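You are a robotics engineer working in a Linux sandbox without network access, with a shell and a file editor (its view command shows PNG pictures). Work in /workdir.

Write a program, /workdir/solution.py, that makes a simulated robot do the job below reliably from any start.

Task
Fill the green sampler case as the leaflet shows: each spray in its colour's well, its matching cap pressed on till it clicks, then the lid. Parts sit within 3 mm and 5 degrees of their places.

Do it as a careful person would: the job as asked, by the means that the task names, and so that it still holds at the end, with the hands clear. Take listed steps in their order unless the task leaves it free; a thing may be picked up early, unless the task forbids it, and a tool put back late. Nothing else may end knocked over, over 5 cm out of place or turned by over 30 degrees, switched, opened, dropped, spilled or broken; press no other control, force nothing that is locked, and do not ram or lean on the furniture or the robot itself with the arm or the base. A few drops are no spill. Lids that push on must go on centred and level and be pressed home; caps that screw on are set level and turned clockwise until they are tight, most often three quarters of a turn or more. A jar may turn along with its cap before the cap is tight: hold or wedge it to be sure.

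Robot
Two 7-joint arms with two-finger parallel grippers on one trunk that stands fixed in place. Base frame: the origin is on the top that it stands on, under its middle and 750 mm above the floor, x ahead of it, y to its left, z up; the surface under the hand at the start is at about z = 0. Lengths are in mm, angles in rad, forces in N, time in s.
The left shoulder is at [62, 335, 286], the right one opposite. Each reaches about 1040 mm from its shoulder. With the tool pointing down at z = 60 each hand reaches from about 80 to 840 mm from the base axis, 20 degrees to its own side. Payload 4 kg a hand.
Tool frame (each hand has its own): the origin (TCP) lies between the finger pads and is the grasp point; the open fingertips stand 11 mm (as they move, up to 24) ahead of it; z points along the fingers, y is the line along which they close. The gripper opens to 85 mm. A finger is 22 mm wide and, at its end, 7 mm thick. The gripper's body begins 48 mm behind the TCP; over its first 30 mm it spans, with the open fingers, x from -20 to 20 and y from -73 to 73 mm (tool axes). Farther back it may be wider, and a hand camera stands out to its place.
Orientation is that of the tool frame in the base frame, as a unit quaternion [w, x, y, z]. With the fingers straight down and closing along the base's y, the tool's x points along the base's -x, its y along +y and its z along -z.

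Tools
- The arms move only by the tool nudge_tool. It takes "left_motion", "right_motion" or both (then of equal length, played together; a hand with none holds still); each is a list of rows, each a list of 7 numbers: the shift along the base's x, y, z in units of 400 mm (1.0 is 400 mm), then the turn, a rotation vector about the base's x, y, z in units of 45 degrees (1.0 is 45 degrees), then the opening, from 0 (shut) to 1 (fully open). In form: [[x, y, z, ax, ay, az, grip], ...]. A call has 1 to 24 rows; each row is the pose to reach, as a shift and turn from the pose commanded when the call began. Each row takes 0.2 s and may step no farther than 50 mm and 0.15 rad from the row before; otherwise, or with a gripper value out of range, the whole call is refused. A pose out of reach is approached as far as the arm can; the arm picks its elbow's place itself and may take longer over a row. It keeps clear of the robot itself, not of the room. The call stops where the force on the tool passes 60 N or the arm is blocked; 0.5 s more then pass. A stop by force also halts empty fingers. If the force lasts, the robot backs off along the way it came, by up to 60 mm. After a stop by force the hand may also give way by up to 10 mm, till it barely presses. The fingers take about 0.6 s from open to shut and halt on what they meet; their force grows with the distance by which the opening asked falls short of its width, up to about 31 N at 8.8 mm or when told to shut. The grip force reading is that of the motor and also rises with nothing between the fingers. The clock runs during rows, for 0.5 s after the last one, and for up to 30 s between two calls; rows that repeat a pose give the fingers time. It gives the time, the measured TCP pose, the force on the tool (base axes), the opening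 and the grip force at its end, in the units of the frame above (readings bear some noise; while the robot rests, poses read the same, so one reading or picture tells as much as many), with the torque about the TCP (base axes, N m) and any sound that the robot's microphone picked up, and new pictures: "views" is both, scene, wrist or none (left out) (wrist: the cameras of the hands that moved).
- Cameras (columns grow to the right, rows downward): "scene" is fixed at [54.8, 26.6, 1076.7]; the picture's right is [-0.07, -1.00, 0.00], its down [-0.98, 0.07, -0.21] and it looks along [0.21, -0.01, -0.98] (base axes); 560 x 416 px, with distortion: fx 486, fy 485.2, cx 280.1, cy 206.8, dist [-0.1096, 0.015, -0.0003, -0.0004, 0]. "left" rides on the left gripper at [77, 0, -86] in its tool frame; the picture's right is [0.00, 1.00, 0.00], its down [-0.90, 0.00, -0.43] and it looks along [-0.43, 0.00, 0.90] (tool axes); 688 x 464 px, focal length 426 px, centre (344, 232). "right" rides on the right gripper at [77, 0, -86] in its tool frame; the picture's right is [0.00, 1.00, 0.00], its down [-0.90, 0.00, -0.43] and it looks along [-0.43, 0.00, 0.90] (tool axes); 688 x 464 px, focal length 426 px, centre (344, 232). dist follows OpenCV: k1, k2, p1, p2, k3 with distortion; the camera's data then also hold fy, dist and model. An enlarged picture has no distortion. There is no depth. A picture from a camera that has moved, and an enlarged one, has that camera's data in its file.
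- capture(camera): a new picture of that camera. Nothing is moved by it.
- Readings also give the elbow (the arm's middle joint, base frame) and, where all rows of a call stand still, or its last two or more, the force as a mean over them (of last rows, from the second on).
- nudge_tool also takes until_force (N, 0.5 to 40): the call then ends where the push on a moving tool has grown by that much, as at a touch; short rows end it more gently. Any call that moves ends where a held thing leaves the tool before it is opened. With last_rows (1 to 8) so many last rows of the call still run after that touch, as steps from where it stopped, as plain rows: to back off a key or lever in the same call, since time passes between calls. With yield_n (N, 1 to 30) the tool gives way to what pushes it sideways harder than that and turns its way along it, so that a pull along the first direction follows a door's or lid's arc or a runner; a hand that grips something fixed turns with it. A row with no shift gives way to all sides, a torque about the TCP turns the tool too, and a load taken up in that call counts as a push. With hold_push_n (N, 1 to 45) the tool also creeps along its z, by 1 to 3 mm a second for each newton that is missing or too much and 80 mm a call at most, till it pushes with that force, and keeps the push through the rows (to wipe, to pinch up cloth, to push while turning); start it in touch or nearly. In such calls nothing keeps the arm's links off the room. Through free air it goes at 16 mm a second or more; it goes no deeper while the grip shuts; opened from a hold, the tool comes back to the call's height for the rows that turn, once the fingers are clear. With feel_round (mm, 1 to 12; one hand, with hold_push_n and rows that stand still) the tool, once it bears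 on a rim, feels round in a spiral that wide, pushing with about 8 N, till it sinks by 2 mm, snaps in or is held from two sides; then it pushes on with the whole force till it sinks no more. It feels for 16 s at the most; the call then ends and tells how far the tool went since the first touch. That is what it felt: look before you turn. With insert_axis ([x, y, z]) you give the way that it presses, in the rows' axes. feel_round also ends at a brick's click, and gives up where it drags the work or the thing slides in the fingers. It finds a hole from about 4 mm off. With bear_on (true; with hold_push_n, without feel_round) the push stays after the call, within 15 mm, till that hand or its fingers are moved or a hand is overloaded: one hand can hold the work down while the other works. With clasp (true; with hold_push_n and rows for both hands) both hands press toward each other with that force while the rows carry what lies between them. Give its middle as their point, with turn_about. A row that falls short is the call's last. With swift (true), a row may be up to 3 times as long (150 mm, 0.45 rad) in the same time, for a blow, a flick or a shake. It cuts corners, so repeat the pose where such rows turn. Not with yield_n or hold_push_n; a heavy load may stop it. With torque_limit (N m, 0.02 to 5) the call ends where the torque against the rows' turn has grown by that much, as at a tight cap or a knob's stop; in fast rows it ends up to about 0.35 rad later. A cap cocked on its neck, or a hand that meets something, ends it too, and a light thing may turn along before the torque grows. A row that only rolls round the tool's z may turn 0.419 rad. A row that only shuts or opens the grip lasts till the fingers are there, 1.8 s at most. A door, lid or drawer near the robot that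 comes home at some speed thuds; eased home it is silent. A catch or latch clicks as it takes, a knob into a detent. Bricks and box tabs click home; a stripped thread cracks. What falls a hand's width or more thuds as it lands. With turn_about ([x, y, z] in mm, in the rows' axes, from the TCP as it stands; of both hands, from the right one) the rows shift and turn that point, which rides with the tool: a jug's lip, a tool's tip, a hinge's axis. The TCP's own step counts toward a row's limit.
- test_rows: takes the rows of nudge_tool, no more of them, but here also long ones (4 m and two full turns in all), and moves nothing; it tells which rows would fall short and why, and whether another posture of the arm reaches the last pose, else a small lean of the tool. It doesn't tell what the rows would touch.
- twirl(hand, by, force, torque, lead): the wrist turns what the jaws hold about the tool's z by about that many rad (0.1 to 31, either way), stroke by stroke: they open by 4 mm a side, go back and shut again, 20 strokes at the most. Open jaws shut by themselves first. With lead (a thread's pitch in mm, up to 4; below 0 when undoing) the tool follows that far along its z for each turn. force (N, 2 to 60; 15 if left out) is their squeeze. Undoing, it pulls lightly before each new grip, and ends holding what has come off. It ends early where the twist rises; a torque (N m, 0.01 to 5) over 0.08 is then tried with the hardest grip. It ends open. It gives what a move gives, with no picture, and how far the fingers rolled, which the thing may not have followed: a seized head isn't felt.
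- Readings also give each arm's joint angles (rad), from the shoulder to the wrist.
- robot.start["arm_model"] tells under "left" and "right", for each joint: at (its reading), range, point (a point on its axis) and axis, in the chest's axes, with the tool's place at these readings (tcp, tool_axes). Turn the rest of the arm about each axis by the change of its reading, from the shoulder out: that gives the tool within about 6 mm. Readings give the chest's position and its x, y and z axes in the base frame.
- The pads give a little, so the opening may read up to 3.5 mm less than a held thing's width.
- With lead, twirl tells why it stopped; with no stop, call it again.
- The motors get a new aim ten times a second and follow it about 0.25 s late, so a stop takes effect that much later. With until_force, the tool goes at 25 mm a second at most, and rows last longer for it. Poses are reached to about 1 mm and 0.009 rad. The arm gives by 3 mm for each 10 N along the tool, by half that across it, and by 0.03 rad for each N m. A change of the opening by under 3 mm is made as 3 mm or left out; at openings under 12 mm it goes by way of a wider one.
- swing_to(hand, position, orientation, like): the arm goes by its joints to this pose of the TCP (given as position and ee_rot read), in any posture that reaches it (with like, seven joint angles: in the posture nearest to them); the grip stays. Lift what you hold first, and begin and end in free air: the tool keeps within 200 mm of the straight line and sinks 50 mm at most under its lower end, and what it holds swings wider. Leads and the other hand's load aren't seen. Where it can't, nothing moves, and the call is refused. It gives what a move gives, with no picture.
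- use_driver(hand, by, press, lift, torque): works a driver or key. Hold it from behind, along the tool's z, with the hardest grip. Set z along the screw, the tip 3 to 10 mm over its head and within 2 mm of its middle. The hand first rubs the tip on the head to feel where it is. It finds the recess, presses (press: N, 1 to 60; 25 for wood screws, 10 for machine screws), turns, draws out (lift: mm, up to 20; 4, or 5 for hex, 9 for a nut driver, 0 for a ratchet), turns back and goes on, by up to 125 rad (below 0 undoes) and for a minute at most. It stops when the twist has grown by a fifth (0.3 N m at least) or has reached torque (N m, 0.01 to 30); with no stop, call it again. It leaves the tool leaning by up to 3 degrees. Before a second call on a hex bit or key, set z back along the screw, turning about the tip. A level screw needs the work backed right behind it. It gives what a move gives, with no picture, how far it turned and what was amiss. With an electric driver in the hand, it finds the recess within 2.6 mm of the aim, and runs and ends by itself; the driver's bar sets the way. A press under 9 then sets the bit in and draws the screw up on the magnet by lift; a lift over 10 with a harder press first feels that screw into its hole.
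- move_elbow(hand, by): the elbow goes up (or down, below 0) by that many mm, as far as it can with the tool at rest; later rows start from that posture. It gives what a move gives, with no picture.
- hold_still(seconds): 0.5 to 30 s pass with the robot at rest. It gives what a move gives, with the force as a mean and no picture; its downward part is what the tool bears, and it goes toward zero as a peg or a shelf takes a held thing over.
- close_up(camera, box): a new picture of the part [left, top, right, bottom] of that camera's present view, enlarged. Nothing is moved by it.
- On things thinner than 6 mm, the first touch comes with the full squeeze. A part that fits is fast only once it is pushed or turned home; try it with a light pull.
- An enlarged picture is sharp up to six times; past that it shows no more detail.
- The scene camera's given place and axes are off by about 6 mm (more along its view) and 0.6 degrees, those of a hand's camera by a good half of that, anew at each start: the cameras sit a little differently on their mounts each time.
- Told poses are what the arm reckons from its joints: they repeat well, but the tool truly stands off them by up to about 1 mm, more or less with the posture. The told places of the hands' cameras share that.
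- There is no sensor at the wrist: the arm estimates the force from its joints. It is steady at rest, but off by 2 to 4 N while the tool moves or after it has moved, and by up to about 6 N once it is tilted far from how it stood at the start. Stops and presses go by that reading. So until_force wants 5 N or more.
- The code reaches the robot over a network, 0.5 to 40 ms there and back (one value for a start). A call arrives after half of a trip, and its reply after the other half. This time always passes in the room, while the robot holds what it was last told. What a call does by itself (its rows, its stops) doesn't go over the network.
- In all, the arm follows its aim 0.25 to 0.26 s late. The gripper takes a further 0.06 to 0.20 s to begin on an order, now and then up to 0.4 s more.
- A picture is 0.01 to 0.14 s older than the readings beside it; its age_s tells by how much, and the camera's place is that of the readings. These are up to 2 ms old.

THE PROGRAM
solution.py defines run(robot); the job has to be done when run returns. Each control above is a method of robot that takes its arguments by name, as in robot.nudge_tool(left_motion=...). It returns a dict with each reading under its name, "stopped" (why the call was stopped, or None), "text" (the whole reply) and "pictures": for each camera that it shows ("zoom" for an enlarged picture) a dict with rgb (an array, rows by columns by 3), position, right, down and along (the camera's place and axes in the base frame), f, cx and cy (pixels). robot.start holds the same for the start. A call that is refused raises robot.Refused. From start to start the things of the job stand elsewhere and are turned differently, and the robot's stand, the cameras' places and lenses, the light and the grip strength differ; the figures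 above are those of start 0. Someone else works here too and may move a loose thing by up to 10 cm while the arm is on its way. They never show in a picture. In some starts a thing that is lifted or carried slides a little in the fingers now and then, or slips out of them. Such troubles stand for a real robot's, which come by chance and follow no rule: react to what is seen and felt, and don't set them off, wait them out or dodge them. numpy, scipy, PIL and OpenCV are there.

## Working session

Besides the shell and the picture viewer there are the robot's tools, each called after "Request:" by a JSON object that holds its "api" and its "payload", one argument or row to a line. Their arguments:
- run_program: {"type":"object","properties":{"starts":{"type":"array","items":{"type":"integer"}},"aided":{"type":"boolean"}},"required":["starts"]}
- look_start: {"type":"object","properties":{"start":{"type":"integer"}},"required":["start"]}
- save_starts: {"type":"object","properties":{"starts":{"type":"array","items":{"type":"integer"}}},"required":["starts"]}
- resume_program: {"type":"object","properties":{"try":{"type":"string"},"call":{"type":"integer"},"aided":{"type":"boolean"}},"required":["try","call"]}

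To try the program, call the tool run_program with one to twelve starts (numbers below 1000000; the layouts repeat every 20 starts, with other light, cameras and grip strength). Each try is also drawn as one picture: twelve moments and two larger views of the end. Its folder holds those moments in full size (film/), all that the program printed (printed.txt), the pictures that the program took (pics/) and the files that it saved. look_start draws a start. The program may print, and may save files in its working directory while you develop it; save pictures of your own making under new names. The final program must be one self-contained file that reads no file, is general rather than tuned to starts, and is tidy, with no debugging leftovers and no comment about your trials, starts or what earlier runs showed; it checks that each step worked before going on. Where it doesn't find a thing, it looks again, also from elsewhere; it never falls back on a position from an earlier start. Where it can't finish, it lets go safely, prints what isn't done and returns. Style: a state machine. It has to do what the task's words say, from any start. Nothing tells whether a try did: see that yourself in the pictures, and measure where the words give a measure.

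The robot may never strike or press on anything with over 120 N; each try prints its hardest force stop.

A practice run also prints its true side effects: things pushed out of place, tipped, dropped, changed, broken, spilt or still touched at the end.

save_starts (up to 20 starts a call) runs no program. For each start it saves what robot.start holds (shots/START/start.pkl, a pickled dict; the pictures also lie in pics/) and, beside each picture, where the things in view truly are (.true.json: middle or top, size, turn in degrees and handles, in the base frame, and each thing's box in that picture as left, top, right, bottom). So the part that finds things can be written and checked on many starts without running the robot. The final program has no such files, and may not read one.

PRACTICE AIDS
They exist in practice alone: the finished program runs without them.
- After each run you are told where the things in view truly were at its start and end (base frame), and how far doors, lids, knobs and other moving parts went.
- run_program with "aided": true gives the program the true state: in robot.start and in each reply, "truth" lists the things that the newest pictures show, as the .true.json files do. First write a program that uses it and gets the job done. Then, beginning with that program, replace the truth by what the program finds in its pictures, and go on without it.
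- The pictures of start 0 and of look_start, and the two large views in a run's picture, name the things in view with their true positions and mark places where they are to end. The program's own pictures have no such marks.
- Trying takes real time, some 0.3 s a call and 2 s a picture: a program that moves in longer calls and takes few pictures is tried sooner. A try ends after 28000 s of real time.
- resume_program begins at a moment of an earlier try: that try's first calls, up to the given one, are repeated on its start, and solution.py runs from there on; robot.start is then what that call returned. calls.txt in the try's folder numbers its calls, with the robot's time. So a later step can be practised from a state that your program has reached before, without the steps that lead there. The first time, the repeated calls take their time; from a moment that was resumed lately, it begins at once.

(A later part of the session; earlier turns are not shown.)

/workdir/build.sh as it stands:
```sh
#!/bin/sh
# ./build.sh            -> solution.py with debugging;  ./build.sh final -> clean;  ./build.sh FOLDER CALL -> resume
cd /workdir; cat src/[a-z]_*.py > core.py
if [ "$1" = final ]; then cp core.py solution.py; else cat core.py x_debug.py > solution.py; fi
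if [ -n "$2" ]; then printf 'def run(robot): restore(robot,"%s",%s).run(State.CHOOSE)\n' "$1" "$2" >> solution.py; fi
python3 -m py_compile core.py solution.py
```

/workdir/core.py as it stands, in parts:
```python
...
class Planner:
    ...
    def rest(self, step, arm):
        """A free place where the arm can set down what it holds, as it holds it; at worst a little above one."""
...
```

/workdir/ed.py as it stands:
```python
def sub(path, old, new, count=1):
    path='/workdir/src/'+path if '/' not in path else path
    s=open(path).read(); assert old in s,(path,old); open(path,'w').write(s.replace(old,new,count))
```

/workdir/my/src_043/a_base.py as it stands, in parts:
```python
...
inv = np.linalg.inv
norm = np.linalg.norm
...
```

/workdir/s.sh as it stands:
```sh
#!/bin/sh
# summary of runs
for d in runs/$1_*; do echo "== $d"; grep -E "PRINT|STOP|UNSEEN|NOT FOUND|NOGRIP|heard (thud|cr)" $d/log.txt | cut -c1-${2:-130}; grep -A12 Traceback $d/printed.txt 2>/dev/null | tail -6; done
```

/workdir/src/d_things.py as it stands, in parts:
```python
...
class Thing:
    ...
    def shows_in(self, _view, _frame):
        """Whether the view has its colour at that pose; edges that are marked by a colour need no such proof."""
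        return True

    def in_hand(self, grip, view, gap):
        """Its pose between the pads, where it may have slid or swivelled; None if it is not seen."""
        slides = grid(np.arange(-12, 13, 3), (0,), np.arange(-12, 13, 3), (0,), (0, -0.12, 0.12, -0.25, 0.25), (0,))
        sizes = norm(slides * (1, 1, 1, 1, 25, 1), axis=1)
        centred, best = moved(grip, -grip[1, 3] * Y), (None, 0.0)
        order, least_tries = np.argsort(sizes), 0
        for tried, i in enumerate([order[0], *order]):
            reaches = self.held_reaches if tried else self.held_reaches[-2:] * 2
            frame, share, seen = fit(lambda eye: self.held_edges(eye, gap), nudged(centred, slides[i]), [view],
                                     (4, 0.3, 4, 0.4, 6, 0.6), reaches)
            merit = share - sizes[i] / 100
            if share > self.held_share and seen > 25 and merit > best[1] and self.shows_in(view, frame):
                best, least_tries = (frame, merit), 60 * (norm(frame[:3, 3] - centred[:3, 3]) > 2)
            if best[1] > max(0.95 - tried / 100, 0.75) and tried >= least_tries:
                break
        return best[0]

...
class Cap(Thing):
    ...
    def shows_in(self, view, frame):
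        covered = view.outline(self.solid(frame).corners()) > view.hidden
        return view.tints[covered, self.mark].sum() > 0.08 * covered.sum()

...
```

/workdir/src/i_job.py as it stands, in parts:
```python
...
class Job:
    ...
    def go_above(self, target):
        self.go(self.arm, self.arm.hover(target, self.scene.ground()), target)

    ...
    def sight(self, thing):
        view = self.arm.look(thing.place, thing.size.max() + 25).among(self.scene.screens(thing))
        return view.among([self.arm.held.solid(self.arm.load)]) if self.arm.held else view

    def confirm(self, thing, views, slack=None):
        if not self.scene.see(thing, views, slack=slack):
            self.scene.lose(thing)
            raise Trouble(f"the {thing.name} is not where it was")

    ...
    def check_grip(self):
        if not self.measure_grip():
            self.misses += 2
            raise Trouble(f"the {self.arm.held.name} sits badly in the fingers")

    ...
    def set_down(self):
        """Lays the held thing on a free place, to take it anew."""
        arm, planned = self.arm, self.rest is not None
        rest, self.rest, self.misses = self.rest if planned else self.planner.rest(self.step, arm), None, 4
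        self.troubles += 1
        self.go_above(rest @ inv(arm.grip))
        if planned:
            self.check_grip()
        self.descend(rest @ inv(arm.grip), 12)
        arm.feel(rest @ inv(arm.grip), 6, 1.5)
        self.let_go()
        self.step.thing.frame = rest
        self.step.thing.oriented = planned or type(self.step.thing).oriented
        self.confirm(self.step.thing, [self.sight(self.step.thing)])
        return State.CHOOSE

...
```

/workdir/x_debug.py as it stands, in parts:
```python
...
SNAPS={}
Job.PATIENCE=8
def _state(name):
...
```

```bash
cd /workdir && python3 - <<'E'
from ed import sub
sub('d_things.py','''            merit = share - sizes[i] / 100
            if share > self.held_share and seen > 25 and merit > best[1] and self.shows_in(view, frame):
                best, least_tries = (frame, merit), 60 * (norm(frame[:3, 3] - centred[:3, 3]) > 2)
''','''            merit, slid = share - sizes[i] / 100, norm(frame[:3, 3] - centred[:3, 3])
            plausible = share > self.held_share and seen > 25 and slid < 0.55 * self.size.max()
            if plausible and merit > best[1] and self.shows_in(view, frame):
                best, least_tries = (frame, merit), 60 * (slid > 2)
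''')
sub('i_job.py','''        arm, planned = self.arm, self.rest is not None
        rest, self.rest, self.misses = self.rest if planned else self.planner.rest(self.step, arm), None, 4
        self.troubles += 1
        self.go_above(rest @ inv(arm.grip))
        if planned:
            self.check_grip()
''','''        arm, thing, planned = self.arm, self.step.thing, self.rest is not None and self.misses < 4
        self.troubles += 1
        rest, self.rest, self.misses = self.rest if planned else self.planner.rest(self.step, arm), None, 4
        self.go_above(rest @ inv(arm.grip))
        if planned:
            self.check_grip()
''')
sub('i_job.py','''        self.step.thing.frame = rest
        self.step.thing.oriented = planned or type(self.step.thing).oriented
        self.confirm(self.step.thing, [self.sight(self.step.thing)])
''','''        thing.frame, thing.oriented = rest, planned or type(thing).oriented
        self.confirm(thing, [self.sight(thing)])
''')
E
sed -n '/def set_down/,/return State.CHOOSE/p' src/i_job.py; cat src/a_base.py src/b_parts.py src/d_see.py
```

```text
    def set_down(self):
        """Lays the held thing on a free place, to take it anew."""
        arm, thing, planned = self.arm, self.step.thing, self.rest is not None and self.misses < 4
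        self.troubles += 1
        rest, self.rest, self.misses = self.rest if planned else self.planner.rest(self.step, arm), None, 4
        self.go_above(rest @ inv(arm.grip))
        if planned:
            self.check_grip()
        self.descend(rest @ inv(arm.grip), 12)
        arm.feel(rest @ inv(arm.grip), 6, 1.5)
        self.let_go()
        thing.frame, thing.oriented = rest, planned or type(thing).oriented
        self.confirm(thing, [self.sight(thing)])
        return State.CHOOSE
"""Fills the sampler case: insert, five sprays, five caps, lid.

Lengths are in mm. A pose is a 4 x 4 matrix. The hand cameras are calibrated on
their own fingers; every part is measured by fitting its edges to the pictures.
"""
import collections
import contextlib
import copy
import enum
import functools
import itertools

import cv2
import numpy as np
from scipy.spatial.transform import Rotation

# --------------------------------------------------------------------------- geometry

X, Y, Z = np.eye(3)
inv = np.linalg.inv
norm = np.linalg.norm


def unit(v):
    return v / np.maximum(norm(v, axis=-1, keepdims=True), 1e-9)


def pose(rotation=np.eye(3), position=(0, 0, 0)):
    result = np.eye(4)
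    result[:3, :3], result[:3, 3] = rotation, position
    return result


def shift(x=0.0, y=0.0, z=0.0):
    return pose(position=(x, y, z))


def turn(axis, degrees):
    return pose(cv2.Rodrigues(np.radians(degrees) * np.asarray(axis, float))[0])


def twist(six):
    return pose(Rotation.from_rotvec(six[3:]).as_matrix(), six[:3])


def apply(frame, points):
    return np.asarray(points, float) @ frame[:3, :3].T + frame[:3, 3]


def rotvec(rotation):
    return Rotation.from_matrix(rotation).as_rotvec()


def untwist(frame):
    return np.r_[frame[:3, 3], rotvec(frame[:3, :3])]


def nudged(frame, six):
    """A frame shifted along and turned about its parent's axes, the turn being about its own origin."""
    return pose(Rotation.from_rotvec(six[3:]).as_matrix() @ frame[:3, :3], frame[:3, 3] + six[:3])


def difference(start, end):
    """The nudge that leads from one frame to another."""
    return np.r_[end[:3, 3] - start[:3, 3], rotvec(end[:3, :3] @ start[:3, :3].T)]


def adjoint(frame):
    """Turns a twist given in a frame into the same twist in its parent."""
    rotation = frame[:3, :3]
    return np.block([[rotation, np.cross(frame[:3, 3], rotation.T).T], [np.zeros((3, 3)), rotation]])


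def moved(frame, by):
    return shift(*by) @ frame


def heading(frame):
    """The direction of a frame's x axis about the vertical, in degrees."""
    return np.degrees(np.arctan2(frame[1, 0], frame[0, 0]))


def level(position, yaw):
    return shift(*position) @ turn(Z, yaw)


def along(position, axis, hint=Z):
    """A frame with its z along the axis and its x as near to the hint as can be."""
    z = unit(np.asarray(axis, float))
    if abs(z @ hint) > 0.99:
        hint = X if abs(z[0]) < 0.7 else Y
    y = unit(np.cross(z, hint))
    return pose(np.c_[np.cross(y, z), y, z], position)


def angle(a, b):
    return np.degrees(np.arccos(np.clip(unit(a) @ unit(b), -1, 1)))


def spins(step=15):
    return [turn(Z, yaw) for yaw in range(0, 360, step)]


def grid(*ranges):
    return np.array(list(itertools.product(*ranges)), float)


# --------------------------------------------------------------------------- the hand and solids

NOMINAL_MOUNT = shift(77.0, 0.0, -85.6) @ turn(Y, -25.48) @ turn(Z, 90)
DOWN = turn(Y, 180)
OPEN = 85.0

COLOURS = ("yellow", "pink", "purple", "blue", "orange")


def fingertip(gap):
    """How far the fingertips stand ahead of the TCP."""
    return 11.4 + 54.0 * (np.sqrt(1 - ((gap / 2 - 5.1) / 57.15) ** 2) - 0.755)


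def hand_hulls(gap):
    """Corner points of the convex pieces of both fingers, in the tool frame."""
    tip, y = fingertip(gap), gap / 2
    pad = [(s * x, y + t, tip - z) for t in (0, 7) for s in (1, -1) for x, z in ((11, 38), (11, 3), (10, 1), (8, 0))]
    back = [(x, y + t, tip + z) for x in (-7.5, 7.5) for t, z in ((7, -5), (11, -5), (14, -12), (15, -42), (0, -42))]
    links = [(x, b, c) for x in (-16, 16) for b, c in
             ((y + 1, tip - 42), (y + 27, tip - 42), (66 + gap / 11, -70), (66 + gap / 11, -92), (6, -92))]
    return [np.array(piece, float) * (1, s, 1) for piece in (pad, back, links) for s in (1, -1)]


def hand_balls(gap):
    """The hand as balls (x, y, z, radius) in the tool frame; fine ones at the fingertips."""
    tip, y = fingertip(gap), gap / 2
    border = [(x, tip - 1) for x in (-7, -3.5, 0, 3.5, 7)]
    border += [(x, tip - z) for x in (-10, 10) for z in (1, 4, 7, 11, 15, 20, 25, 31, 37)]
    balls = [(x, y + t, z, 1.0) for x, z in border for t in (1, 3.5, 6)]
    balls += [(x, y + 4, tip - z, 4.0) for x in (-4, 4) for z in (6, 14, 22, 30)]
    balls += [(x, y + 10, tip - z, 4.0) for x in (-4, 4) for z in (10, 16, 22, 28, 34)]
    for s in np.linspace(0, 1, 5):
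        balls += [(x, (y + 18) * (1 - s) + (57 + gap / 11) * s, (tip - 49) * (1 - s) - 78 * s, 9.0) for x in (-7, 7)]
        balls += [(x, (y + 8) * (1 - s) + 14 * s, (tip - 46) * (1 - s) - 78 * s, 8.0) for x in (-12, 12)]
    balls += [(0, 14, -68, 20), (0, 28, -90, 22), (-42, 8, -101, 16), (-42, 8, -116, 16), (86, 6, -104, 19),
              (55, 0, -120, 10), (66, 28, -158, 21), (66, 0, -158, 21)]
    balls = np.array(balls, float)
    wrist = [(0, 0, -z, 41) for z in (122, 150, 180, 210, 240)] + [(0, 0, -z, 52) for z in (275, 310)]
    return np.vstack([balls, balls * (1, -1, 1, 1), wrist])


class Solid:
    """A box or a cylinder about the middle of a frame, for keeping clear of."""

    def __init__(self, frame, size, round_=False):
        self.frame, self.half, self.round = frame, np.asarray(size, float) / 2, round_

    def distance(self, points):
        x, y, z = (np.abs(points @ axis - self.frame[:3, 3] @ axis) for axis in self.frame[:3, :3].T)
        over = [np.sqrt(x * x + y * y) - self.half[0]] if self.round else [x - self.half[0], y - self.half[1]]
        over.append(z - self.half[2])
        return np.sqrt(sum(np.maximum(a, 0) ** 2 for a in over)) + np.minimum(functools.reduce(np.maximum, over), 0)

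    def blocks(self, points, eye):
        """Which of the points it hides from the eye."""
        start, end = apply(inv(self.frame), points), apply(inv(self.frame), eye)
        crossings = np.array([(s * self.half - start) / (end - start + 1e-9) for s in (-1, 1)])
        enters, leaves = crossings.min(0).max(-1), crossings.max(0).min(-1)
        return (enters < leaves) & (leaves > 0) & (enters < 1)

    def corners(self):
        if self.round:
            ring = np.linspace(0, 2 * np.pi, 24, endpoint=False)
            local = np.array([(np.cos(a), np.sin(a), z) for a in ring for z in (-1, 1)])
        else:
            local = grid((-1, 1), (-1, 1), (-1, 1))
        return apply(self.frame, local * self.half)

    def balls(self):
        radius = min(self.half.min(), 8.0)
        spans = [np.linspace(radius - h, h - radius, 1 + int(np.ceil(2 * (h - radius) / 12))) for h in self.half]
        points = apply(self.frame, grid(*spans))
        return np.c_[points, np.full(len(points), radius)]


def clearance(balls, frames, solids):
    """For each frame, the least distance of the balls, given in that frame, from the solids."""
    frames = np.reshape(frames, (-1, 4, 4))
    least = np.full(len(frames), 60.0)
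    for group in filter(len, (balls[balls[:, 3] <= 5], balls[balls[:, 3] > 5])):
        points = group[:, :3] @ frames[:, :3, :3].transpose(0, 2, 1) + frames[:, None, :3, 3]
        centres, spread = points.mean(1), (norm(group[:, :3] - group[:, :3].mean(0), axis=1) + group[:, 3]).max()
        for solid in solids:
            near = solid.distance(centres) - spread < least
            if near.any():
                least[near] = np.minimum(least[near], (solid.distance(points[near]) - group[:, 3]).min(1))
    return least


TABLE = Solid(shift(0, 0, -100), (4000, 4000, 200))
FIXTURES = [Solid(shift(830, 0, 500), (200, 4000, 2000)),       # the wall behind the table
            Solid(shift(0, 0, 550), (70, 70, 1100), True),      # the trunk, its foot and its plate
            Solid(shift(0, 0, 45), (104, 104, 90), True),
            Solid(shift(0, 0, 94), (140, 62, 24)),
            Solid(shift(60, 330, 170), (98, 98, 340), True),    # the bases of the arms
            Solid(shift(60, -330, 170), (98, 98, 340), True)]


# --------------------------------------------------------------------------- the cameras on their fingers


def finger_edges(_eye):
    """The edges of the two open pads, in the tool frame."""
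    return np.vstack([edge for s in (1, -1) for edge in (
        segment((-10.4, s * 42.6, -12), (-10.4, s * 42.6, 6), -X, LIGHT, 1),
        segment((-7, s * 42.6, 11.7), (7, s * 42.6, 11.7), Z, LIGHT, 1),
        segment((10.45, s * 43.2, 9.8), (10.45, s * 49, 9.8), Z, ANY, 0.7),
        segment((11.45, s * 44.15, -25), (11.45, s * 44.15, 6), s * Y, LIGHT, 1),
        segment((11.45, s * 49.24, -25), (11.45, s * 49.24, -2), -s * Y, LIGHT, 1),
        segment((11.45, s * 44.8, -25.65), (11.45, s * 49, -25.65), Z, ANY, 0.5))])


def camera_mount(views):
    """Where a camera truly sits on its hand, from pictures with open fingers; None if unsure."""
    views = [view.from_tool() for view in views]
    for view in views:
        view.hidden = np.zeros_like(view.hidden)
    grey = cv2.GaussianBlur(np.mean([np.log(view.rgb.mean(2) + 20) for view in views], 0), (0, 0), 2.0)
    edges = finger_edges(None)
    edges = edges[edges[:, 9] == LIGHT][::3]
    view, best = views[0], np.zeros(3)
    for spread, step in ((np.array([9, 9, 24]), 1.5), (np.array([2, 2, 3]), 0.5)):
        shifts = best + grid(*(np.arange(-s, s + 0.1, step) for s in spread))
        tried = edges[:, :3] + (shifts @ view.mount[:3, :3].T)[:, None]
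        bright, dark = (view.read(grey, view.project(tried + s * edges[:, 6:9])) for s in (1.2, -1.2))
        best = shifts[np.argmax(np.clip(bright - dark, -0.3, 0.3).mean(1))]
    seen, share, _ = fit(finger_edges, shift(*(view.mount[:3, :3] @ best)), views, (9, 9, 9, 0.5, 0.5, 0.5),
                         (1.5, 1, 0.6, 0.6))
    return inv(seen) @ view.mount if share > 0.7 else None


def sharpen_mount(views, board):
    """A better camera place, from the fingers and the board's rim together."""
    first, frame = views[0].mount, board.frame
    bare = [view.from_tool() for view in views]
    spread = np.r_[3, 3, 3, np.radians((0.5, 0.5, 0.5)), 5, 5, 0.5, np.radians((0.03, 0.03, 1))]
    for reach in (4, 3, 2, 1.5, 1, 1):
        data, jacobian = [], []
        for view, close in zip(views, bare):
            close.camera, close.hidden = view.mount, np.zeros_like(view.hidden)
            fingers, wood = match(finger_edges, np.eye(4), close, 0.6), match(board.edges, frame, view, reach)
            data += [fingers, wood]
            jacobian += [np.c_[-fingers[:, :6], np.zeros((len(fingers), 6))],
                         np.c_[-wood[:, :6] @ adjoint(moved(view.tool, -frame[:3, 3])), wood[:, :6]]]
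        away = np.r_[untwist(views[0].mount @ inv(first)), difference(board.frame, frame)]
        step, _ = settle(np.vstack(jacobian), np.vstack(data), reach, spread, away)
        mount, frame = twist(step[:6]) @ views[0].mount, nudged(frame, step[6:])
        for view in views:
            view.remount(mount)
    return views[0].mount
```

```bash
cd /workdir && python3 - <<'E'
from ed import sub
sub('i_job.py','''        self.troubles += 1
        rest, self.rest, self.misses = self.rest if planned else self.planner.rest(self.step, arm), None, 4
''','''        rest, self.rest, self.misses = self.rest if planned else self.planner.rest(self.step, arm), None, 4
        self.troubles += 1
''')
E
sed -i 's/^Job.PATIENCE=8$//' x_debug.py && ./build.sh && awk 'length>120' core.py | wc -l
```

```text
0
```

Request:
{"api": "run_program", "payload": {
  "starts": [79,80,81,82,83,84,85,86,87,88,89,90]
}}

```text
start 79: the program ran to its end; ended at 814 s after 427 calls; force stops 0; side effects: none; picture: runs/048_start79/film.png
truly, at the start (base frame, mm): sampler case middle [318.0, 13.0, 25.0], turned -89.0 degrees; foam insert middle [366.0, 270.0, 32.0], turned 62.0 degrees; sampler lid middle [397.0, -221.0, 44.0], turned -89.0 degrees; yellow sample spray middle [250.0, 168.0, 44.0], turned -89.0 degrees; pink sample spray middle [247.0, 312.0, 44.0], turned -89.0 degrees; purple sample spray middle [251.0, 120.0, 44.0], turned -89.0 degrees; blue sample spray middle [248.0, 264.0, 44.0], turned -89.0 degrees; orange sample spray middle [249.0, 216.0, 44.0], turned -89.0 degrees; yellow spray cap middle [200.0, -252.0, 18.0], turned -1.0 degrees; pink spray cap middle [335.0, -110.0, 18.0], turned 71.0 degrees; purple spray cap middle [199.0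, -202.0, 18.0], turned 57.0 degrees; blue spray cap middle [315.0, -220.0, 18.0], turned 63.0 degrees; sampler leaflet middle [623.0, -67.0, 133.0], turned -91.0 degrees; sampler kit board middle [310.0, 13.0, 11.0], turned -89.0 degrees
truly, at the end (base frame, mm): sampler case middle [316.0, 21.0, 25.0], turned -89.0 degrees; foam insert middle [315.0, 22.0, 35.0], turned 91.0 degrees; sampler lid middle [315.0, 22.0, 76.0], turned 91.0 degrees; yellow sample spray middle [316.0, -43.0, 67.0], turned -38.0 degrees; pink sample spray middle [315.0, -10.0, 67.0], turned 136.0 degrees; purple sample spray middle [315.0, 22.0, 67.0], turned 169.0 degrees; blue sample spray middle [315.0, 54.0, 67.0], turned -104.0 degrees; orange sample spray middle [314.0, 86.0, 67.0], turned 167.0 degrees; yellow spray cap middle [316.0, -43.0, 95.0], turned -134.0 degrees; pink spray cap middle [315.0, -10.0, 95.0], turned 76.0 degrees; purple spray cap middle [315.0, 22.0, 95.0], turned 76.0 degrees; blue spray cap middle [315.0, 54.0, 95.0], turned 85.0 degrees; orange spray cap middle [314.0, 86.0, 95.0], turned -108.0 degrees

start 80: the program ran to its end; ended at 820 s after 421 calls; force stops 0; side effects: none; picture: runs/048_start80/film.png
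truly, at the start (base frame, mm): sampler case middle [284.0, 73.0, 25.0], turned -162.0 degrees; foam insert middle [469.0, 358.0, 32.0], turned -129.0 degrees; sampler lid middle [417.0, -189.0, 44.0], turned -90.0 degrees; yellow sample spray middle [275.0, 202.0, 44.0], turned -90.0 degrees; pink sample spray middle [274.0, 346.0, 44.0], turned -90.0 degrees; purple sample spray middle [275.0, 154.0, 44.0], turned -90.0 degrees; blue sample spray middle [275.0, 298.0, 44.0], turned -90.0 degrees; orange sample spray middle [275.0, 250.0, 44.0], turned -90.0 degrees; yellow spray cap middle [361.0, -80.0, 18.0], turned -169.0 degrees; pink spray cap middle [226.0, -283.0, 18.0], turned 167.0 degrees; purple spray cap middle [175.0, -137.0, 8.0], turned -166.0 degrees; blue spray cap middle [364.0, -289.0, 18.0], turned -174.0 degrees; orange spray cap middle [177.0, -55.0, 9.0], turned 172.0 degrees; sampler leaflet middle [622.0, 0.0, 133.0], turned -87.0 degrees; sampler kit board middle [333.0, 46.0, 11.0], turned -90.0 degrees
truly, at the end (base frame, mm): sampler case middle [290.0, 75.0, 25.0], turned -162.0 degrees; foam insert middle [290.0, 76.0, 35.0], turned 18.0 degrees; sampler lid middle [291.0, 77.0, 76.0], turned 18.0 degrees; yellow sample spray middle [230.0, 56.0, 67.0], turned -57.0 degrees; pink sample spray middle [260.0, 67.0, 67.0], turned -87.0 degrees; purple sample spray middle [290.0, 76.0, 67.0], turned -84.0 degrees; blue sample spray middle [321.0, 87.0, 67.0], turned -88.0 degrees; orange sample spray middle [352.0, 95.0, 67.0], turned -63.0 degrees; yellow spray cap middle [230.0, 56.0, 95.0], turned -148.0 degrees; pink spray cap middle [260.0, 67.0, 95.0], turned 32.0 degrees; purple spray cap middle [290.0, 76.0, 95.0], turned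 93.0 degrees; blue spray cap middle [321.0, 87.0, 95.0], turned 33.0 degrees; orange spray cap middle [352.0, 95.0, 95.0], turned 16.0 degrees

start 81: the program ran to its end; ended at 862 s after 435 calls; force stops 0; side effects: none; picture: runs/048_start81/film.png
truly, at the start (base frame, mm): sampler case middle [327.0, 53.0, 25.0], turned 136.0 degrees; foam insert middle [323.0, 314.0, 32.0], turned -112.0 degrees; sampler lid middle [362.0, -226.0, 44.0], turned -90.0 degrees; yellow sample spray middle [222.0, 165.0, 44.0], turned -90.0 degrees; pink sample spray middle [223.0, 309.0, 44.0], turned -90.0 degrees; purple sample spray middle [222.0, 117.0, 44.0], turned -90.0 degrees; blue sample spray middle [223.0, 261.0, 44.0], turned -90.0 degrees; orange sample spray middle [222.0, 213.0, 44.0], turned -90.0 degrees; yellow spray cap middle [259.0, -172.0, 18.0], turned -153.0 degrees; pink spray cap middle [215.0, -320.0, 18.0], turned -19.0 degrees; purple spray cap middle [117.0, -125.0, 8.0], turned -145.0 degrees; blue spray cap middle [284.0, -344.0, 8.0], turned -93.0 degrees; orange spray cap middle [166.0, -224.0, 18.0], turned -152.0 degrees; sampler leaflet middle [561.0, 56.0, 133.0], turned -86.0 degrees; sampler kit board middle [280.0, 9.0, 11.0], turned -90.0 degrees
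truly, at the end (base frame, mm): sampler case middle [322.0, 57.0, 25.0], turned 136.0 degrees; foam insert middle [321.0, 57.0, 35.0], turned 136.0 degrees; sampler lid middle [321.0, 57.0, 76.0], turned 136.0 degrees; yellow sample spray middle [368.0, 13.0, 67.0], turned 39.0 degrees; pink sample spray middle [344.0, 36.0, 67.0], turned 93.0 degrees; purple sample spray middle [321.0, 56.0, 67.0], turned 88.0 degrees; blue sample spray middle [298.0, 79.0, 67.0], turned -40.0 degrees; orange sample spray middle [275.0, 102.0, 67.0], turned -145.0 degrees; yellow spray cap middle [368.0, 13.0, 95.0], turned -59.0 degrees; pink spray cap middle [344.0, 36.0, 95.0], turned 150.0 degrees; purple spray cap middle [321.0, 56.0, 95.0], turned -9.0 degrees; blue spray cap middle [298.0, 79.0, 95.0], turned -149.0 degrees; orange spray cap middle [275.0, 102.0, 95.0], turned 141.0 degrees

start 82: the program ran to its end; ended at 978 s after 498 calls; force stops 0; side effects: none; picture: runs/048_start82/film.png
truly, at the start (base frame, mm): sampler case middle [365.0, 25.0, 25.0], turned 28.0 degrees; foam insert middle [486.0, 332.0, 30.0], turned 23.0 degrees; sampler lid middle [381.0, -199.0, 44.0], turned 95.0 degrees; yellow sample spray middle [275.0, 199.0, 44.0], turned -90.0 degrees; pink sample spray middle [276.0, 343.0, 44.0], turned -90.0 degrees; purple sample spray middle [275.0, 151.0, 44.0], turned -90.0 degrees; blue sample spray middle [276.0, 295.0, 44.0], turned -90.0 degrees; orange sample spray middle [275.0, 247.0, 44.0], turned -90.0 degrees; yellow spray cap middle [290.0, -250.0, 18.0], turned -98.0 degrees; pink spray cap middle [362.0, -72.0, 18.0], turned 134.0 degrees; purple spray cap middle [187.0, -185.0, 9.0], turned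 -159.0 degrees; blue spray cap middle [228.0, -136.0, 18.0], turned -94.0 degrees; orange spray cap middle [262.0, -310.0, 9.0], turned -158.0 degrees; sampler leaflet middle [606.0, 20.0, 133.0], turned -88.0 degrees; sampler kit board middle [333.0, 43.0, 11.0], turned -90.0 degrees
truly, at the end (base frame, mm): sampler case middle [369.0, 35.0, 25.0], turned 28.0 degrees; foam insert middle [369.0, 34.0, 35.0], turned 28.0 degrees; sampler lid middle [369.0, 34.0, 76.0], turned 28.0 degrees; yellow sample spray middle [313.0, 5.0, 67.0], turned -1.0 degrees; pink sample spray middle [341.0, 20.0, 67.0], turned -77.0 degrees; purple sample spray middle [369.0, 35.0, 67.0], turned 32.0 degrees; blue sample spray middle [398.0, 50.0, 67.0], turned -73.0 degrees; orange sample spray middle [427.0, 64.0, 67.0], turned -42.0 degrees; yellow spray cap middle [313.0, 5.0, 95.0], turned -175.0 degrees; pink spray cap middle [341.0, 20.0, 95.0], turned 21.0 degrees; purple spray cap middle [369.0, 35.0, 95.0], turned 40.0 degrees; blue spray cap middle [398.0, 50.0, 95.0], turned 43.0 degrees; orange spray cap middle [427.0, 64.0, 95.0], turned 103.0 degrees

start 83: the program ran to its end; ended at 880 s after 458 calls; force stops 0; side effects: none; picture: runs/048_start83/film.png
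truly, at the start (base frame, mm): sampler case middle [298.0, -45.0, 25.0], turned -134.0 degrees; foam insert middle [398.0, 310.0, 32.0], turned -67.0 degrees; sampler lid middle [364.0, -235.0, 44.0], turned -90.0 degrees; yellow sample spray middle [223.0, 156.0, 44.0], turned -90.0 degrees; pink sample spray middle [223.0, 300.0, 44.0], turned -90.0 degrees; purple sample spray middle [223.0, 108.0, 44.0], turned -90.0 degrees; blue sample spray middle [223.0, 252.0, 44.0], turned -90.0 degrees; orange sample spray middle [223.0, 204.0, 44.0], turned -90.0 degrees; yellow spray cap middle [132.0, -182.0, 9.0], turned -61.0 degrees; pink spray cap middle [428.0, -292.0, 9.0], turned -79.0 degrees; purple spray cap middle [230.0, -282.0, 18.0], turned 103.0 degrees; blue spray cap middle [148.0, -364.0, 9.0], turned 62.0 degrees; orange spray cap middle [283.0, -212.0, 18.0], turned -60.0 degrees; sampler leaflet middle [572.0, -37.0, 133.0], turned -94.0 degrees; sampler kit board middle [281.0, 0.0, 11.0], turned -90.0 degrees
truly, at the end (base frame, mm): sampler case middle [298.0, -50.0, 25.0], turned -134.0 degrees; foam insert middle [298.0, -51.0, 35.0], turned -134.0 degrees; sampler lid middle [298.0, -51.0, 76.0], turned -134.0 degrees; yellow sample spray middle [343.0, -5.0, 67.0], turned 157.0 degrees; pink sample spray middle [320.0, -29.0, 67.0], turned 6.0 degrees; purple sample spray middle [298.0, -50.0, 67.0], turned 121.0 degrees; blue sample spray middle [275.0, -74.0, 67.0], turned -117.0 degrees; orange sample spray middle [253.0, -98.0, 67.0], turned -67.0 degrees; yellow spray cap middle [343.0, -5.0, 95.0], turned 31.0 degrees; pink spray cap middle [320.0, -29.0, 95.0], turned -115.0 degrees; purple spray cap middle [298.0, -50.0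, 95.0], turned 30.0 degrees; blue spray cap middle [275.0, -74.0, 95.0], turned -70.0 degrees; orange spray cap middle [253.0, -98.0, 95.0], turned -139.0 degrees

start 84: the program ran to its end; ended at 838 s after 419 calls; force stops 0; side effects: none; picture: runs/048_start84/film.png
truly, at the start (base frame, mm): sampler case middle [280.0, 39.0, 25.0], turned -44.0 degrees; foam insert middle [388.0, 359.0, 32.0], turned -102.0 degrees; sampler lid middle [388.0, -180.0, 44.0], turned -91.0 degrees; yellow sample spray middle [258.0, 214.0, 44.0], turned -91.0 degrees; pink sample spray middle [262.0, 358.0, 44.0], turned -91.0 degrees; purple sample spray middle [257.0, 166.0, 44.0], turned -91.0 degrees; blue sample spray middle [260.0, 310.0, 44.0], turned -91.0 degrees; orange sample spray middle [259.0, 262.0, 44.0], turned -91.0 degrees; yellow spray cap middle [196.0, -208.0, 18.0], turned 175.0 degrees; pink spray cap middle [185.0, -264.0, 18.0], turned -62.0 degrees; purple spray cap middle [303.0, -75.0, 18.0], turned -6.0 degrees; blue spray cap middle [292.0, -269.0, 18.0], turned -25.0 degrees; orange spray cap middle [243.0, -309.0, 9.0], turned -8.0 degrees; sampler leaflet middle [608.0, 41.0, 133.0], turned -95.0 degrees; sampler kit board middle [311.0, 57.0, 11.0], turned -91.0 degrees
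truly, at the end (base frame, mm): sampler case middle [277.0, 44.0, 25.0], turned -43.0 degrees; foam insert middle [278.0, 45.0, 35.0], turned 137.0 degrees; sampler lid middle [279.0, 45.0, 76.0], turned -43.0 degrees; yellow sample spray middle [324.0, 1.0, 67.0], turned 102.0 degrees; pink sample spray middle [301.0, 22.0, 67.0], turned 55.0 degrees; purple sample spray middle [278.0, 45.0, 67.0], turned 155.0 degrees; blue sample spray middle [255.0, 66.0, 67.0], turned 91.0 degrees; orange sample spray middle [232.0, 89.0, 67.0], turned 58.0 degrees; yellow spray cap middle [324.0, 1.0, 95.0], turned -29.0 degrees; pink spray cap middle [301.0, 22.0, 95.0], turned -139.0 degrees; purple spray cap middle [278.0, 45.0, 95.0], turned 120.0 degrees; blue spray cap middle [255.0, 66.0, 95.0], turned -148.0 degrees; orange spray cap middle [232.0, 89.0, 95.0], turned 161.0 degrees

start 85: the program ran to its end; ended at 832 s after 444 calls; force stops 0; side effects: none; picture: runs/048_start85/film.png
truly, at the start (base frame, mm): sampler case middle [212.0, 40.0, 25.0], turned 169.0 degrees; foam insert middle [320.0, 254.0, 32.0], turned -90.0 degrees; sampler lid middle [418.0, -268.0, 44.0], turned 2.0 degrees; yellow sample spray middle [223.0, 156.0, 44.0], turned -90.0 degrees; pink sample spray middle [223.0, 300.0, 44.0], turned -90.0 degrees; purple sample spray middle [223.0, 108.0, 44.0], turned -90.0 degrees; blue sample spray middle [223.0, 252.0, 44.0], turned -90.0 degrees; orange sample spray middle [223.0, 204.0, 44.0], turned -90.0 degrees; yellow spray cap middle [256.0, -291.0, 17.0], turned 87.0 degrees; pink spray cap middle [133.0, -193.0, 9.0], turned -137.0 degrees; purple spray cap middle [132.0, -354.0, 8.0], turned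 -125.0 degrees; blue spray cap middle [311.0, -184.0, 17.0], turned 79.0 degrees; orange spray cap middle [273.0, -221.0, 17.0], turned 45.0 degrees; sampler leaflet middle [555.0, 58.0, 133.0], turned -86.0 degrees; sampler kit board middle [281.0, 0.0, 11.0], turned -90.0 degrees
truly, at the end (base frame, mm): sampler case middle [206.0, 39.0, 25.0], turned 169.0 degrees; foam insert middle [205.0, 38.0, 35.0], turned 169.0 degrees; sampler lid middle [205.0, 38.0, 76.0], turned -11.0 degrees; yellow sample spray middle [268.0, 26.0, 67.0], turned 106.0 degrees; pink sample spray middle [236.0, 32.0, 67.0], turned 141.0 degrees; purple sample spray middle [205.0, 39.0, 67.0], turned -146.0 degrees; blue sample spray middle [173.0, 44.0, 67.0], turned -24.0 degrees; orange sample spray middle [141.0, 50.0, 67.0], turned -90.0 degrees; yellow spray cap middle [268.0, 26.0, 95.0], turned -36.0 degrees; pink spray cap middle [236.0, 32.0, 95.0], turned -42.0 degrees; purple spray cap middle [205.0, 39.0, 95.0], turned 164.0 degrees; blue spray cap middle [173.0, 44.0, 95.0], turned -96.0 degrees; orange spray cap middle [141.0, 50.0, 95.0], turned -96.0 degrees

start 86: the program ran to its end; ended at 973 s after 482 calls; force stops 0; side effects: none; picture: runs/048_start86/film.png
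truly, at the start (base frame, mm): sampler case middle [378.0, 52.0, 25.0], turned 93.0 degrees; foam insert middle [406.0, 319.0, 32.0], turned 99.0 degrees; sampler lid middle [384.0, -212.0, 44.0], turned -94.0 degrees; yellow sample spray middle [271.0, 159.0, 44.0], turned -89.0 degrees; pink sample spray middle [269.0, 303.0, 44.0], turned -89.0 degrees; purple sample spray middle [272.0, 111.0, 44.0], turned -89.0 degrees; blue sample spray middle [270.0, 255.0, 44.0], turned -89.0 degrees; orange sample spray middle [271.0, 207.0, 44.0], turned -89.0 degrees; yellow spray cap middle [182.0, -126.0, 8.0], turned -163.0 degrees; pink spray cap middle [326.0, -379.0, 8.0], turned -13.0 degrees; purple spray cap middle [452.0, -319.0, 18.0], turned 90.0 degrees; blue spray cap middle [264.0, -263.0, 18.0], turned -40.0 degrees; orange spray cap middle [391.0, -347.0, 8.0], turned -123.0 degrees; sampler leaflet middle [593.0, 89.0, 133.0], turned -88.0 degrees; sampler kit board middle [332.0, 5.0, 11.0], turned -89.0 degrees
truly, at the end (base frame, mm): sampler case middle [377.0, 62.0, 25.0], turned 93.0 degrees; foam insert middle [376.0, 63.0, 35.0], turned 93.0 degrees; sampler lid middle [376.0, 63.0, 76.0], turned 93.0 degrees; yellow sample spray middle [380.0, -1.0, 67.0], turned 81.0 degrees; pink sample spray middle [378.0, 32.0, 67.0], turned -45.0 degrees; purple sample spray middle [376.0, 63.0, 67.0], turned 176.0 degrees; blue sample spray middle [373.0, 95.0, 67.0], turned -14.0 degrees; orange sample spray middle [373.0, 128.0, 67.0], turned 19.0 degrees; yellow spray cap middle [380.0, -1.0, 95.0], turned -12.0 degrees; pink spray cap middle [378.0, 32.0, 95.0], turned -101.0 degrees; purple spray cap middle [376.0, 63.0, 95.0], turned -156.0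 degrees; blue spray cap middle [373.0, 95.0, 95.0], turned 78.0 degrees; orange spray cap middle [373.0, 128.0, 95.0], turned 98.0 degrees

start 87: the program ran to its end; ended at 839 s after 434 calls; force stops 0; side effects: none; picture: runs/048_start87/film.png
truly, at the start (base frame, mm): sampler case middle [310.0, 35.0, 25.0], turned -163.0 degrees; foam insert middle [388.0, 332.0, 32.0], turned -3.0 degrees; sampler lid middle [388.0, -180.0, 44.0], turned -94.0 degrees; yellow sample spray middle [272.0, 219.0, 44.0], turned -94.0 degrees; pink sample spray middle [281.0, 362.0, 44.0], turned -94.0 degrees; purple sample spray middle [269.0, 171.0, 44.0], turned -94.0 degrees; blue sample spray middle [278.0, 314.0, 44.0], turned -94.0 degrees; orange sample spray middle [275.0, 267.0, 44.0], turned -94.0 degrees; yellow spray cap middle [218.0, 173.0, 18.0], turned -147.0 degrees; pink spray cap middle [225.0, -316.0, 9.0], turned -115.0 degrees; purple spray cap middle [283.0, -257.0, 18.0], turned -179.0 degrees; blue spray cap middle [208.0, -244.0, 18.0], turned 169.0 degrees; orange spray cap middle [191.0, -56.0, 18.0], turned 85.0 degrees; sampler leaflet middle [608.0, 46.0, 133.0], turned -88.0 degrees; sampler kit board middle [320.0, 59.0, 11.0], turned -94.0 degrees
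truly, at the end (base frame, mm): sampler case middle [313.0, 32.0, 25.0], turned -163.0 degrees; foam insert middle [313.0, 31.0, 35.0], turned 17.0 degrees; sampler lid middle [312.0, 30.0, 76.0], turned -163.0 degrees; yellow sample spray middle [251.0, 12.0, 67.0], turned 92.0 degrees; pink sample spray middle [282.0, 22.0, 67.0], turned -88.0 degrees; purple sample spray middle [313.0, 30.0, 67.0], turned 4.0 degrees; blue sample spray middle [344.0, 40.0, 67.0], turned -93.0 degrees; orange sample spray middle [374.0, 48.0, 67.0], turned -58.0 degrees; yellow spray cap middle [251.0, 12.0, 95.0], turned -128.0 degrees; pink spray cap middle [282.0, 22.0, 95.0], turned 42.0 degrees; purple spray cap middle [313.0, 30.0, 95.0], turned 32.0 degrees; blue spray cap middle [344.0, 40.0, 95.0], turned -48.0 degrees; orange spray cap middle [374.0, 48.0, 95.0], turned 92.0 degrees

start 88: the program ran to its end; ended at 884 s after 455 calls; force stops 0; side effects: none; picture: runs/048_start88/film.png
truly, at the start (base frame, mm): sampler case middle [318.0, -37.0, 25.0], turned 77.0 degrees; foam insert middle [322.0, 292.0, 32.0], turned 142.0 degrees; sampler lid middle [361.0, -236.0, 44.0], turned -90.0 degrees; yellow sample spray middle [220.0, 155.0, 44.0], turned -90.0 degrees; pink sample spray middle [219.0, 299.0, 44.0], turned -90.0 degrees; purple sample spray middle [220.0, 107.0, 44.0], turned -90.0 degrees; blue sample spray middle [219.0, 251.0, 44.0], turned -90.0 degrees; orange sample spray middle [220.0, 203.0, 44.0], turned -90.0 degrees; yellow spray cap middle [300.0, 136.0, 18.0], turned -162.0 degrees; pink spray cap middle [273.0, -279.0, 18.0], turned -12.0 degrees; purple spray cap middle [125.0, -289.0, 11.0], turned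 -156.0 degrees; blue spray cap middle [182.0, -270.0, 18.0], turned 58.0 degrees; orange spray cap middle [198.0, -149.0, 18.0], turned 165.0 degrees; sampler leaflet middle [559.0, -61.0, 133.0], turned -84.0 degrees; sampler kit board middle [278.0, -1.0, 11.0], turned -90.0 degrees
truly, at the end (base frame, mm): sampler case middle [319.0, -31.0, 25.0], turned 77.0 degrees; foam insert middle [318.0, -31.0, 35.0], turned 77.0 degrees; sampler lid middle [319.0, -31.0, 76.0], turned 77.0 degrees; yellow sample spray middle [305.0, -93.0, 67.0], turned -148.0 degrees; pink sample spray middle [311.0, -61.0, 67.0], turned 51.0 degrees; purple sample spray middle [319.0, -31.0, 67.0], turned 150.0 degrees; blue sample spray middle [326.0, 1.0, 67.0], turned -83.0 degrees; orange sample spray middle [334.0, 32.0, 67.0], turned 144.0 degrees; yellow spray cap middle [305.0, -93.0, 95.0], turned -147.0 degrees; pink spray cap middle [311.0, -61.0, 95.0], turned 62.0 degrees; purple spray cap middle [319.0, -31.0, 95.0], turned -118.0 degrees; blue spray cap middle [326.0, 1.0, 95.0], turned 92.0 degrees; orange spray cap middle [334.0, 32.0, 95.0], turned 142.0 degrees

start 89: the program ran to its end; ended at 773 s after 410 calls; force stops 0; side effects: none; picture: runs/048_start89/film.png
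truly, at the start (base frame, mm): sampler case middle [349.0, 71.0, 25.0], turned 17.0 degrees; foam insert middle [417.0, 360.0, 32.0], turned -165.0 degrees; sampler lid middle [441.0, -132.0, 44.0], turned -93.0 degrees; yellow sample spray middle [274.0, 206.0, 44.0], turned -90.0 degrees; pink sample spray middle [274.0, 350.0, 44.0], turned -90.0 degrees; purple sample spray middle [274.0, 158.0, 44.0], turned -90.0 degrees; blue sample spray middle [274.0, 302.0, 44.0], turned -90.0 degrees; orange sample spray middle [274.0, 254.0, 44.0], turned -90.0 degrees; yellow spray cap middle [345.0, -107.0, 17.0], turned 20.0 degrees; pink spray cap middle [177.0, -250.0, 9.0], turned 145.0 degrees; purple spray cap middle [329.0, -285.0, 18.0], turned 88.0 degrees; blue spray cap middle [207.0, -317.0, 9.0], turned -98.0 degrees; orange spray cap middle [205.0, -169.0, 17.0], turned -40.0 degrees; sampler leaflet middle [599.0, 81.0, 133.0], turned -95.0 degrees; sampler kit board middle [331.0, 50.0, 11.0], turned -90.0 degrees
truly, at the end (base frame, mm): sampler case middle [356.0, 68.0, 25.0], turned 17.0 degrees; foam insert middle [356.0, 67.0, 35.0], turned 17.0 degrees; sampler lid middle [356.0, 67.0, 76.0], turned -163.0 degrees; yellow sample spray middle [295.0, 49.0, 67.0], turned -118.0 degrees; pink sample spray middle [326.0, 59.0, 67.0], turned -90.0 degrees; purple sample spray middle [356.0, 67.0, 67.0], turned 19.0 degrees; blue sample spray middle [387.0, 76.0, 67.0], turned -81.0 degrees; orange sample spray middle [418.0, 85.0, 67.0], turned -58.0 degrees; yellow spray cap middle [295.0, 49.0, 95.0], turned -179.0 degrees; pink spray cap middle [326.0, 59.0, 95.0], turned 19.0 degrees; purple spray cap middle [356.0, 67.0, 95.0], turned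 107.0 degrees; blue spray cap middle [387.0, 76.0, 95.0], turned 15.0 degrees; orange spray cap middle [418.0, 85.0, 95.0], turned 32.0 degrees

start 90: the program ran to its end; ended at 887 s after 470 calls; force stops 0; side effects: none; picture: runs/048_start90/film.png
truly, at the start (base frame, mm): sampler case middle [252.0, 52.0, 25.0], turned 128.0 degrees; foam insert middle [423.0, 191.0, 32.0], turned 109.0 degrees; sampler lid middle [407.0, -166.0, 44.0], turned -91.0 degrees; yellow sample spray middle [275.0, 228.0, 44.0], turned -91.0 degrees; pink sample spray middle [277.0, 372.0, 44.0], turned -91.0 degrees; purple sample spray middle [274.0, 180.0, 44.0], turned -91.0 degrees; blue sample spray middle [277.0, 324.0, 44.0], turned -91.0 degrees; orange sample spray middle [276.0, 276.0, 44.0], turned -91.0 degrees; yellow spray cap middle [239.0, -142.0, 18.0], turned 18.0 degrees; pink spray cap middle [224.0, -102.0, 18.0], turned -119.0 degrees; purple spray cap middle [308.0, -64.0, 18.0], turned -72.0 degrees; blue spray cap middle [338.0, -235.0, 18.0], turned 9.0 degrees; orange spray cap middle [307.0, -181.0, 18.0], turned 51.0 degrees; sampler leaflet middle [622.0, -43.0, 133.0], turned -92.0 degrees; sampler kit board middle [329.0, 71.0, 11.0], turned -91.0 degrees
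truly, at the end (base frame, mm): sampler case middle [252.0, 54.0, 25.0], turned 126.0 degrees; foam insert middle [253.0, 53.0, 35.0], turned 126.0 degrees; sampler lid middle [252.0, 53.0, 76.0], turned -54.0 degrees; yellow sample spray middle [290.0, 2.0, 67.0], turned 82.0 degrees; pink sample spray middle [272.0, 27.0, 67.0], turned 81.0 degrees; purple sample spray middle [253.0, 54.0, 67.0], turned -178.0 degrees; blue sample spray middle [235.0, 80.0, 67.0], turned -163.0 degrees; orange sample spray middle [215.0, 105.0, 67.0], turned 51.0 degrees; yellow spray cap middle [290.0, 2.0, 95.0], turned -40.0 degrees; pink spray cap middle [272.0, 27.0, 95.0], turned -159.0 degrees; purple spray cap middle [253.0, 54.0, 95.0], turned 141.0 degrees; blue spray cap middle [235.0, 80.0, 95.0], turned 42.0 degrees; orange spray cap middle [215.0, 105.0, 95.0], turned 61.0 degrees
```

```bash
cd /workdir; ./s.sh 048 | grep -v -E "filled|UNSEEN.* 0.00 |STOP"; for d in runs/048_*; do echo -n "$(grep -c 'heard snap' $d/log.txt) "; done; echo; cat runs/048_start82/printed.txt | head -20
```

```text
== runs/048_start79
417 PRINT Trouble: the open end of the pink cap is in doubt.
== runs/048_start80
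529 PRINT Trouble: the left arm finds no free way.
== runs/048_start81
== runs/048_start82
334 PRINT Trouble: the left hand was stopped on its way down.
348   UNSEEN lid 0.34 0.49 [-2.2 -4.3  0.1  0.3  0.3 -0.7]  k047
639 PRINT Trouble: the left hand was stopped on its way down.
648   UNSEEN purple cap 0.12 0.05 [-1.  -3.  -0.   0.  -0.   0.5]  k090
910 PRINT Trouble: the lid did not go home.
937 PRINT Trouble: the lid did not go home.
== runs/048_start83
639 PRINT Trouble: the right arm stopped short (out of reach).
== runs/048_start84
== runs/048_start85
== runs/048_start86
== runs/048_start87
634   UNSEEN orange cap 0.14 0.11 [ 0.1  1.8 -0.  -0.   0.   1.6]  k092
634 PRINT Trouble: the orange cap is not where it was.
== runs/048_start88
== runs/048_start89
491 PRINT Trouble: the left arm finds no free way.
== runs/048_start90
5 5 5 5 5 5 5 5 5 5 5 5 
```

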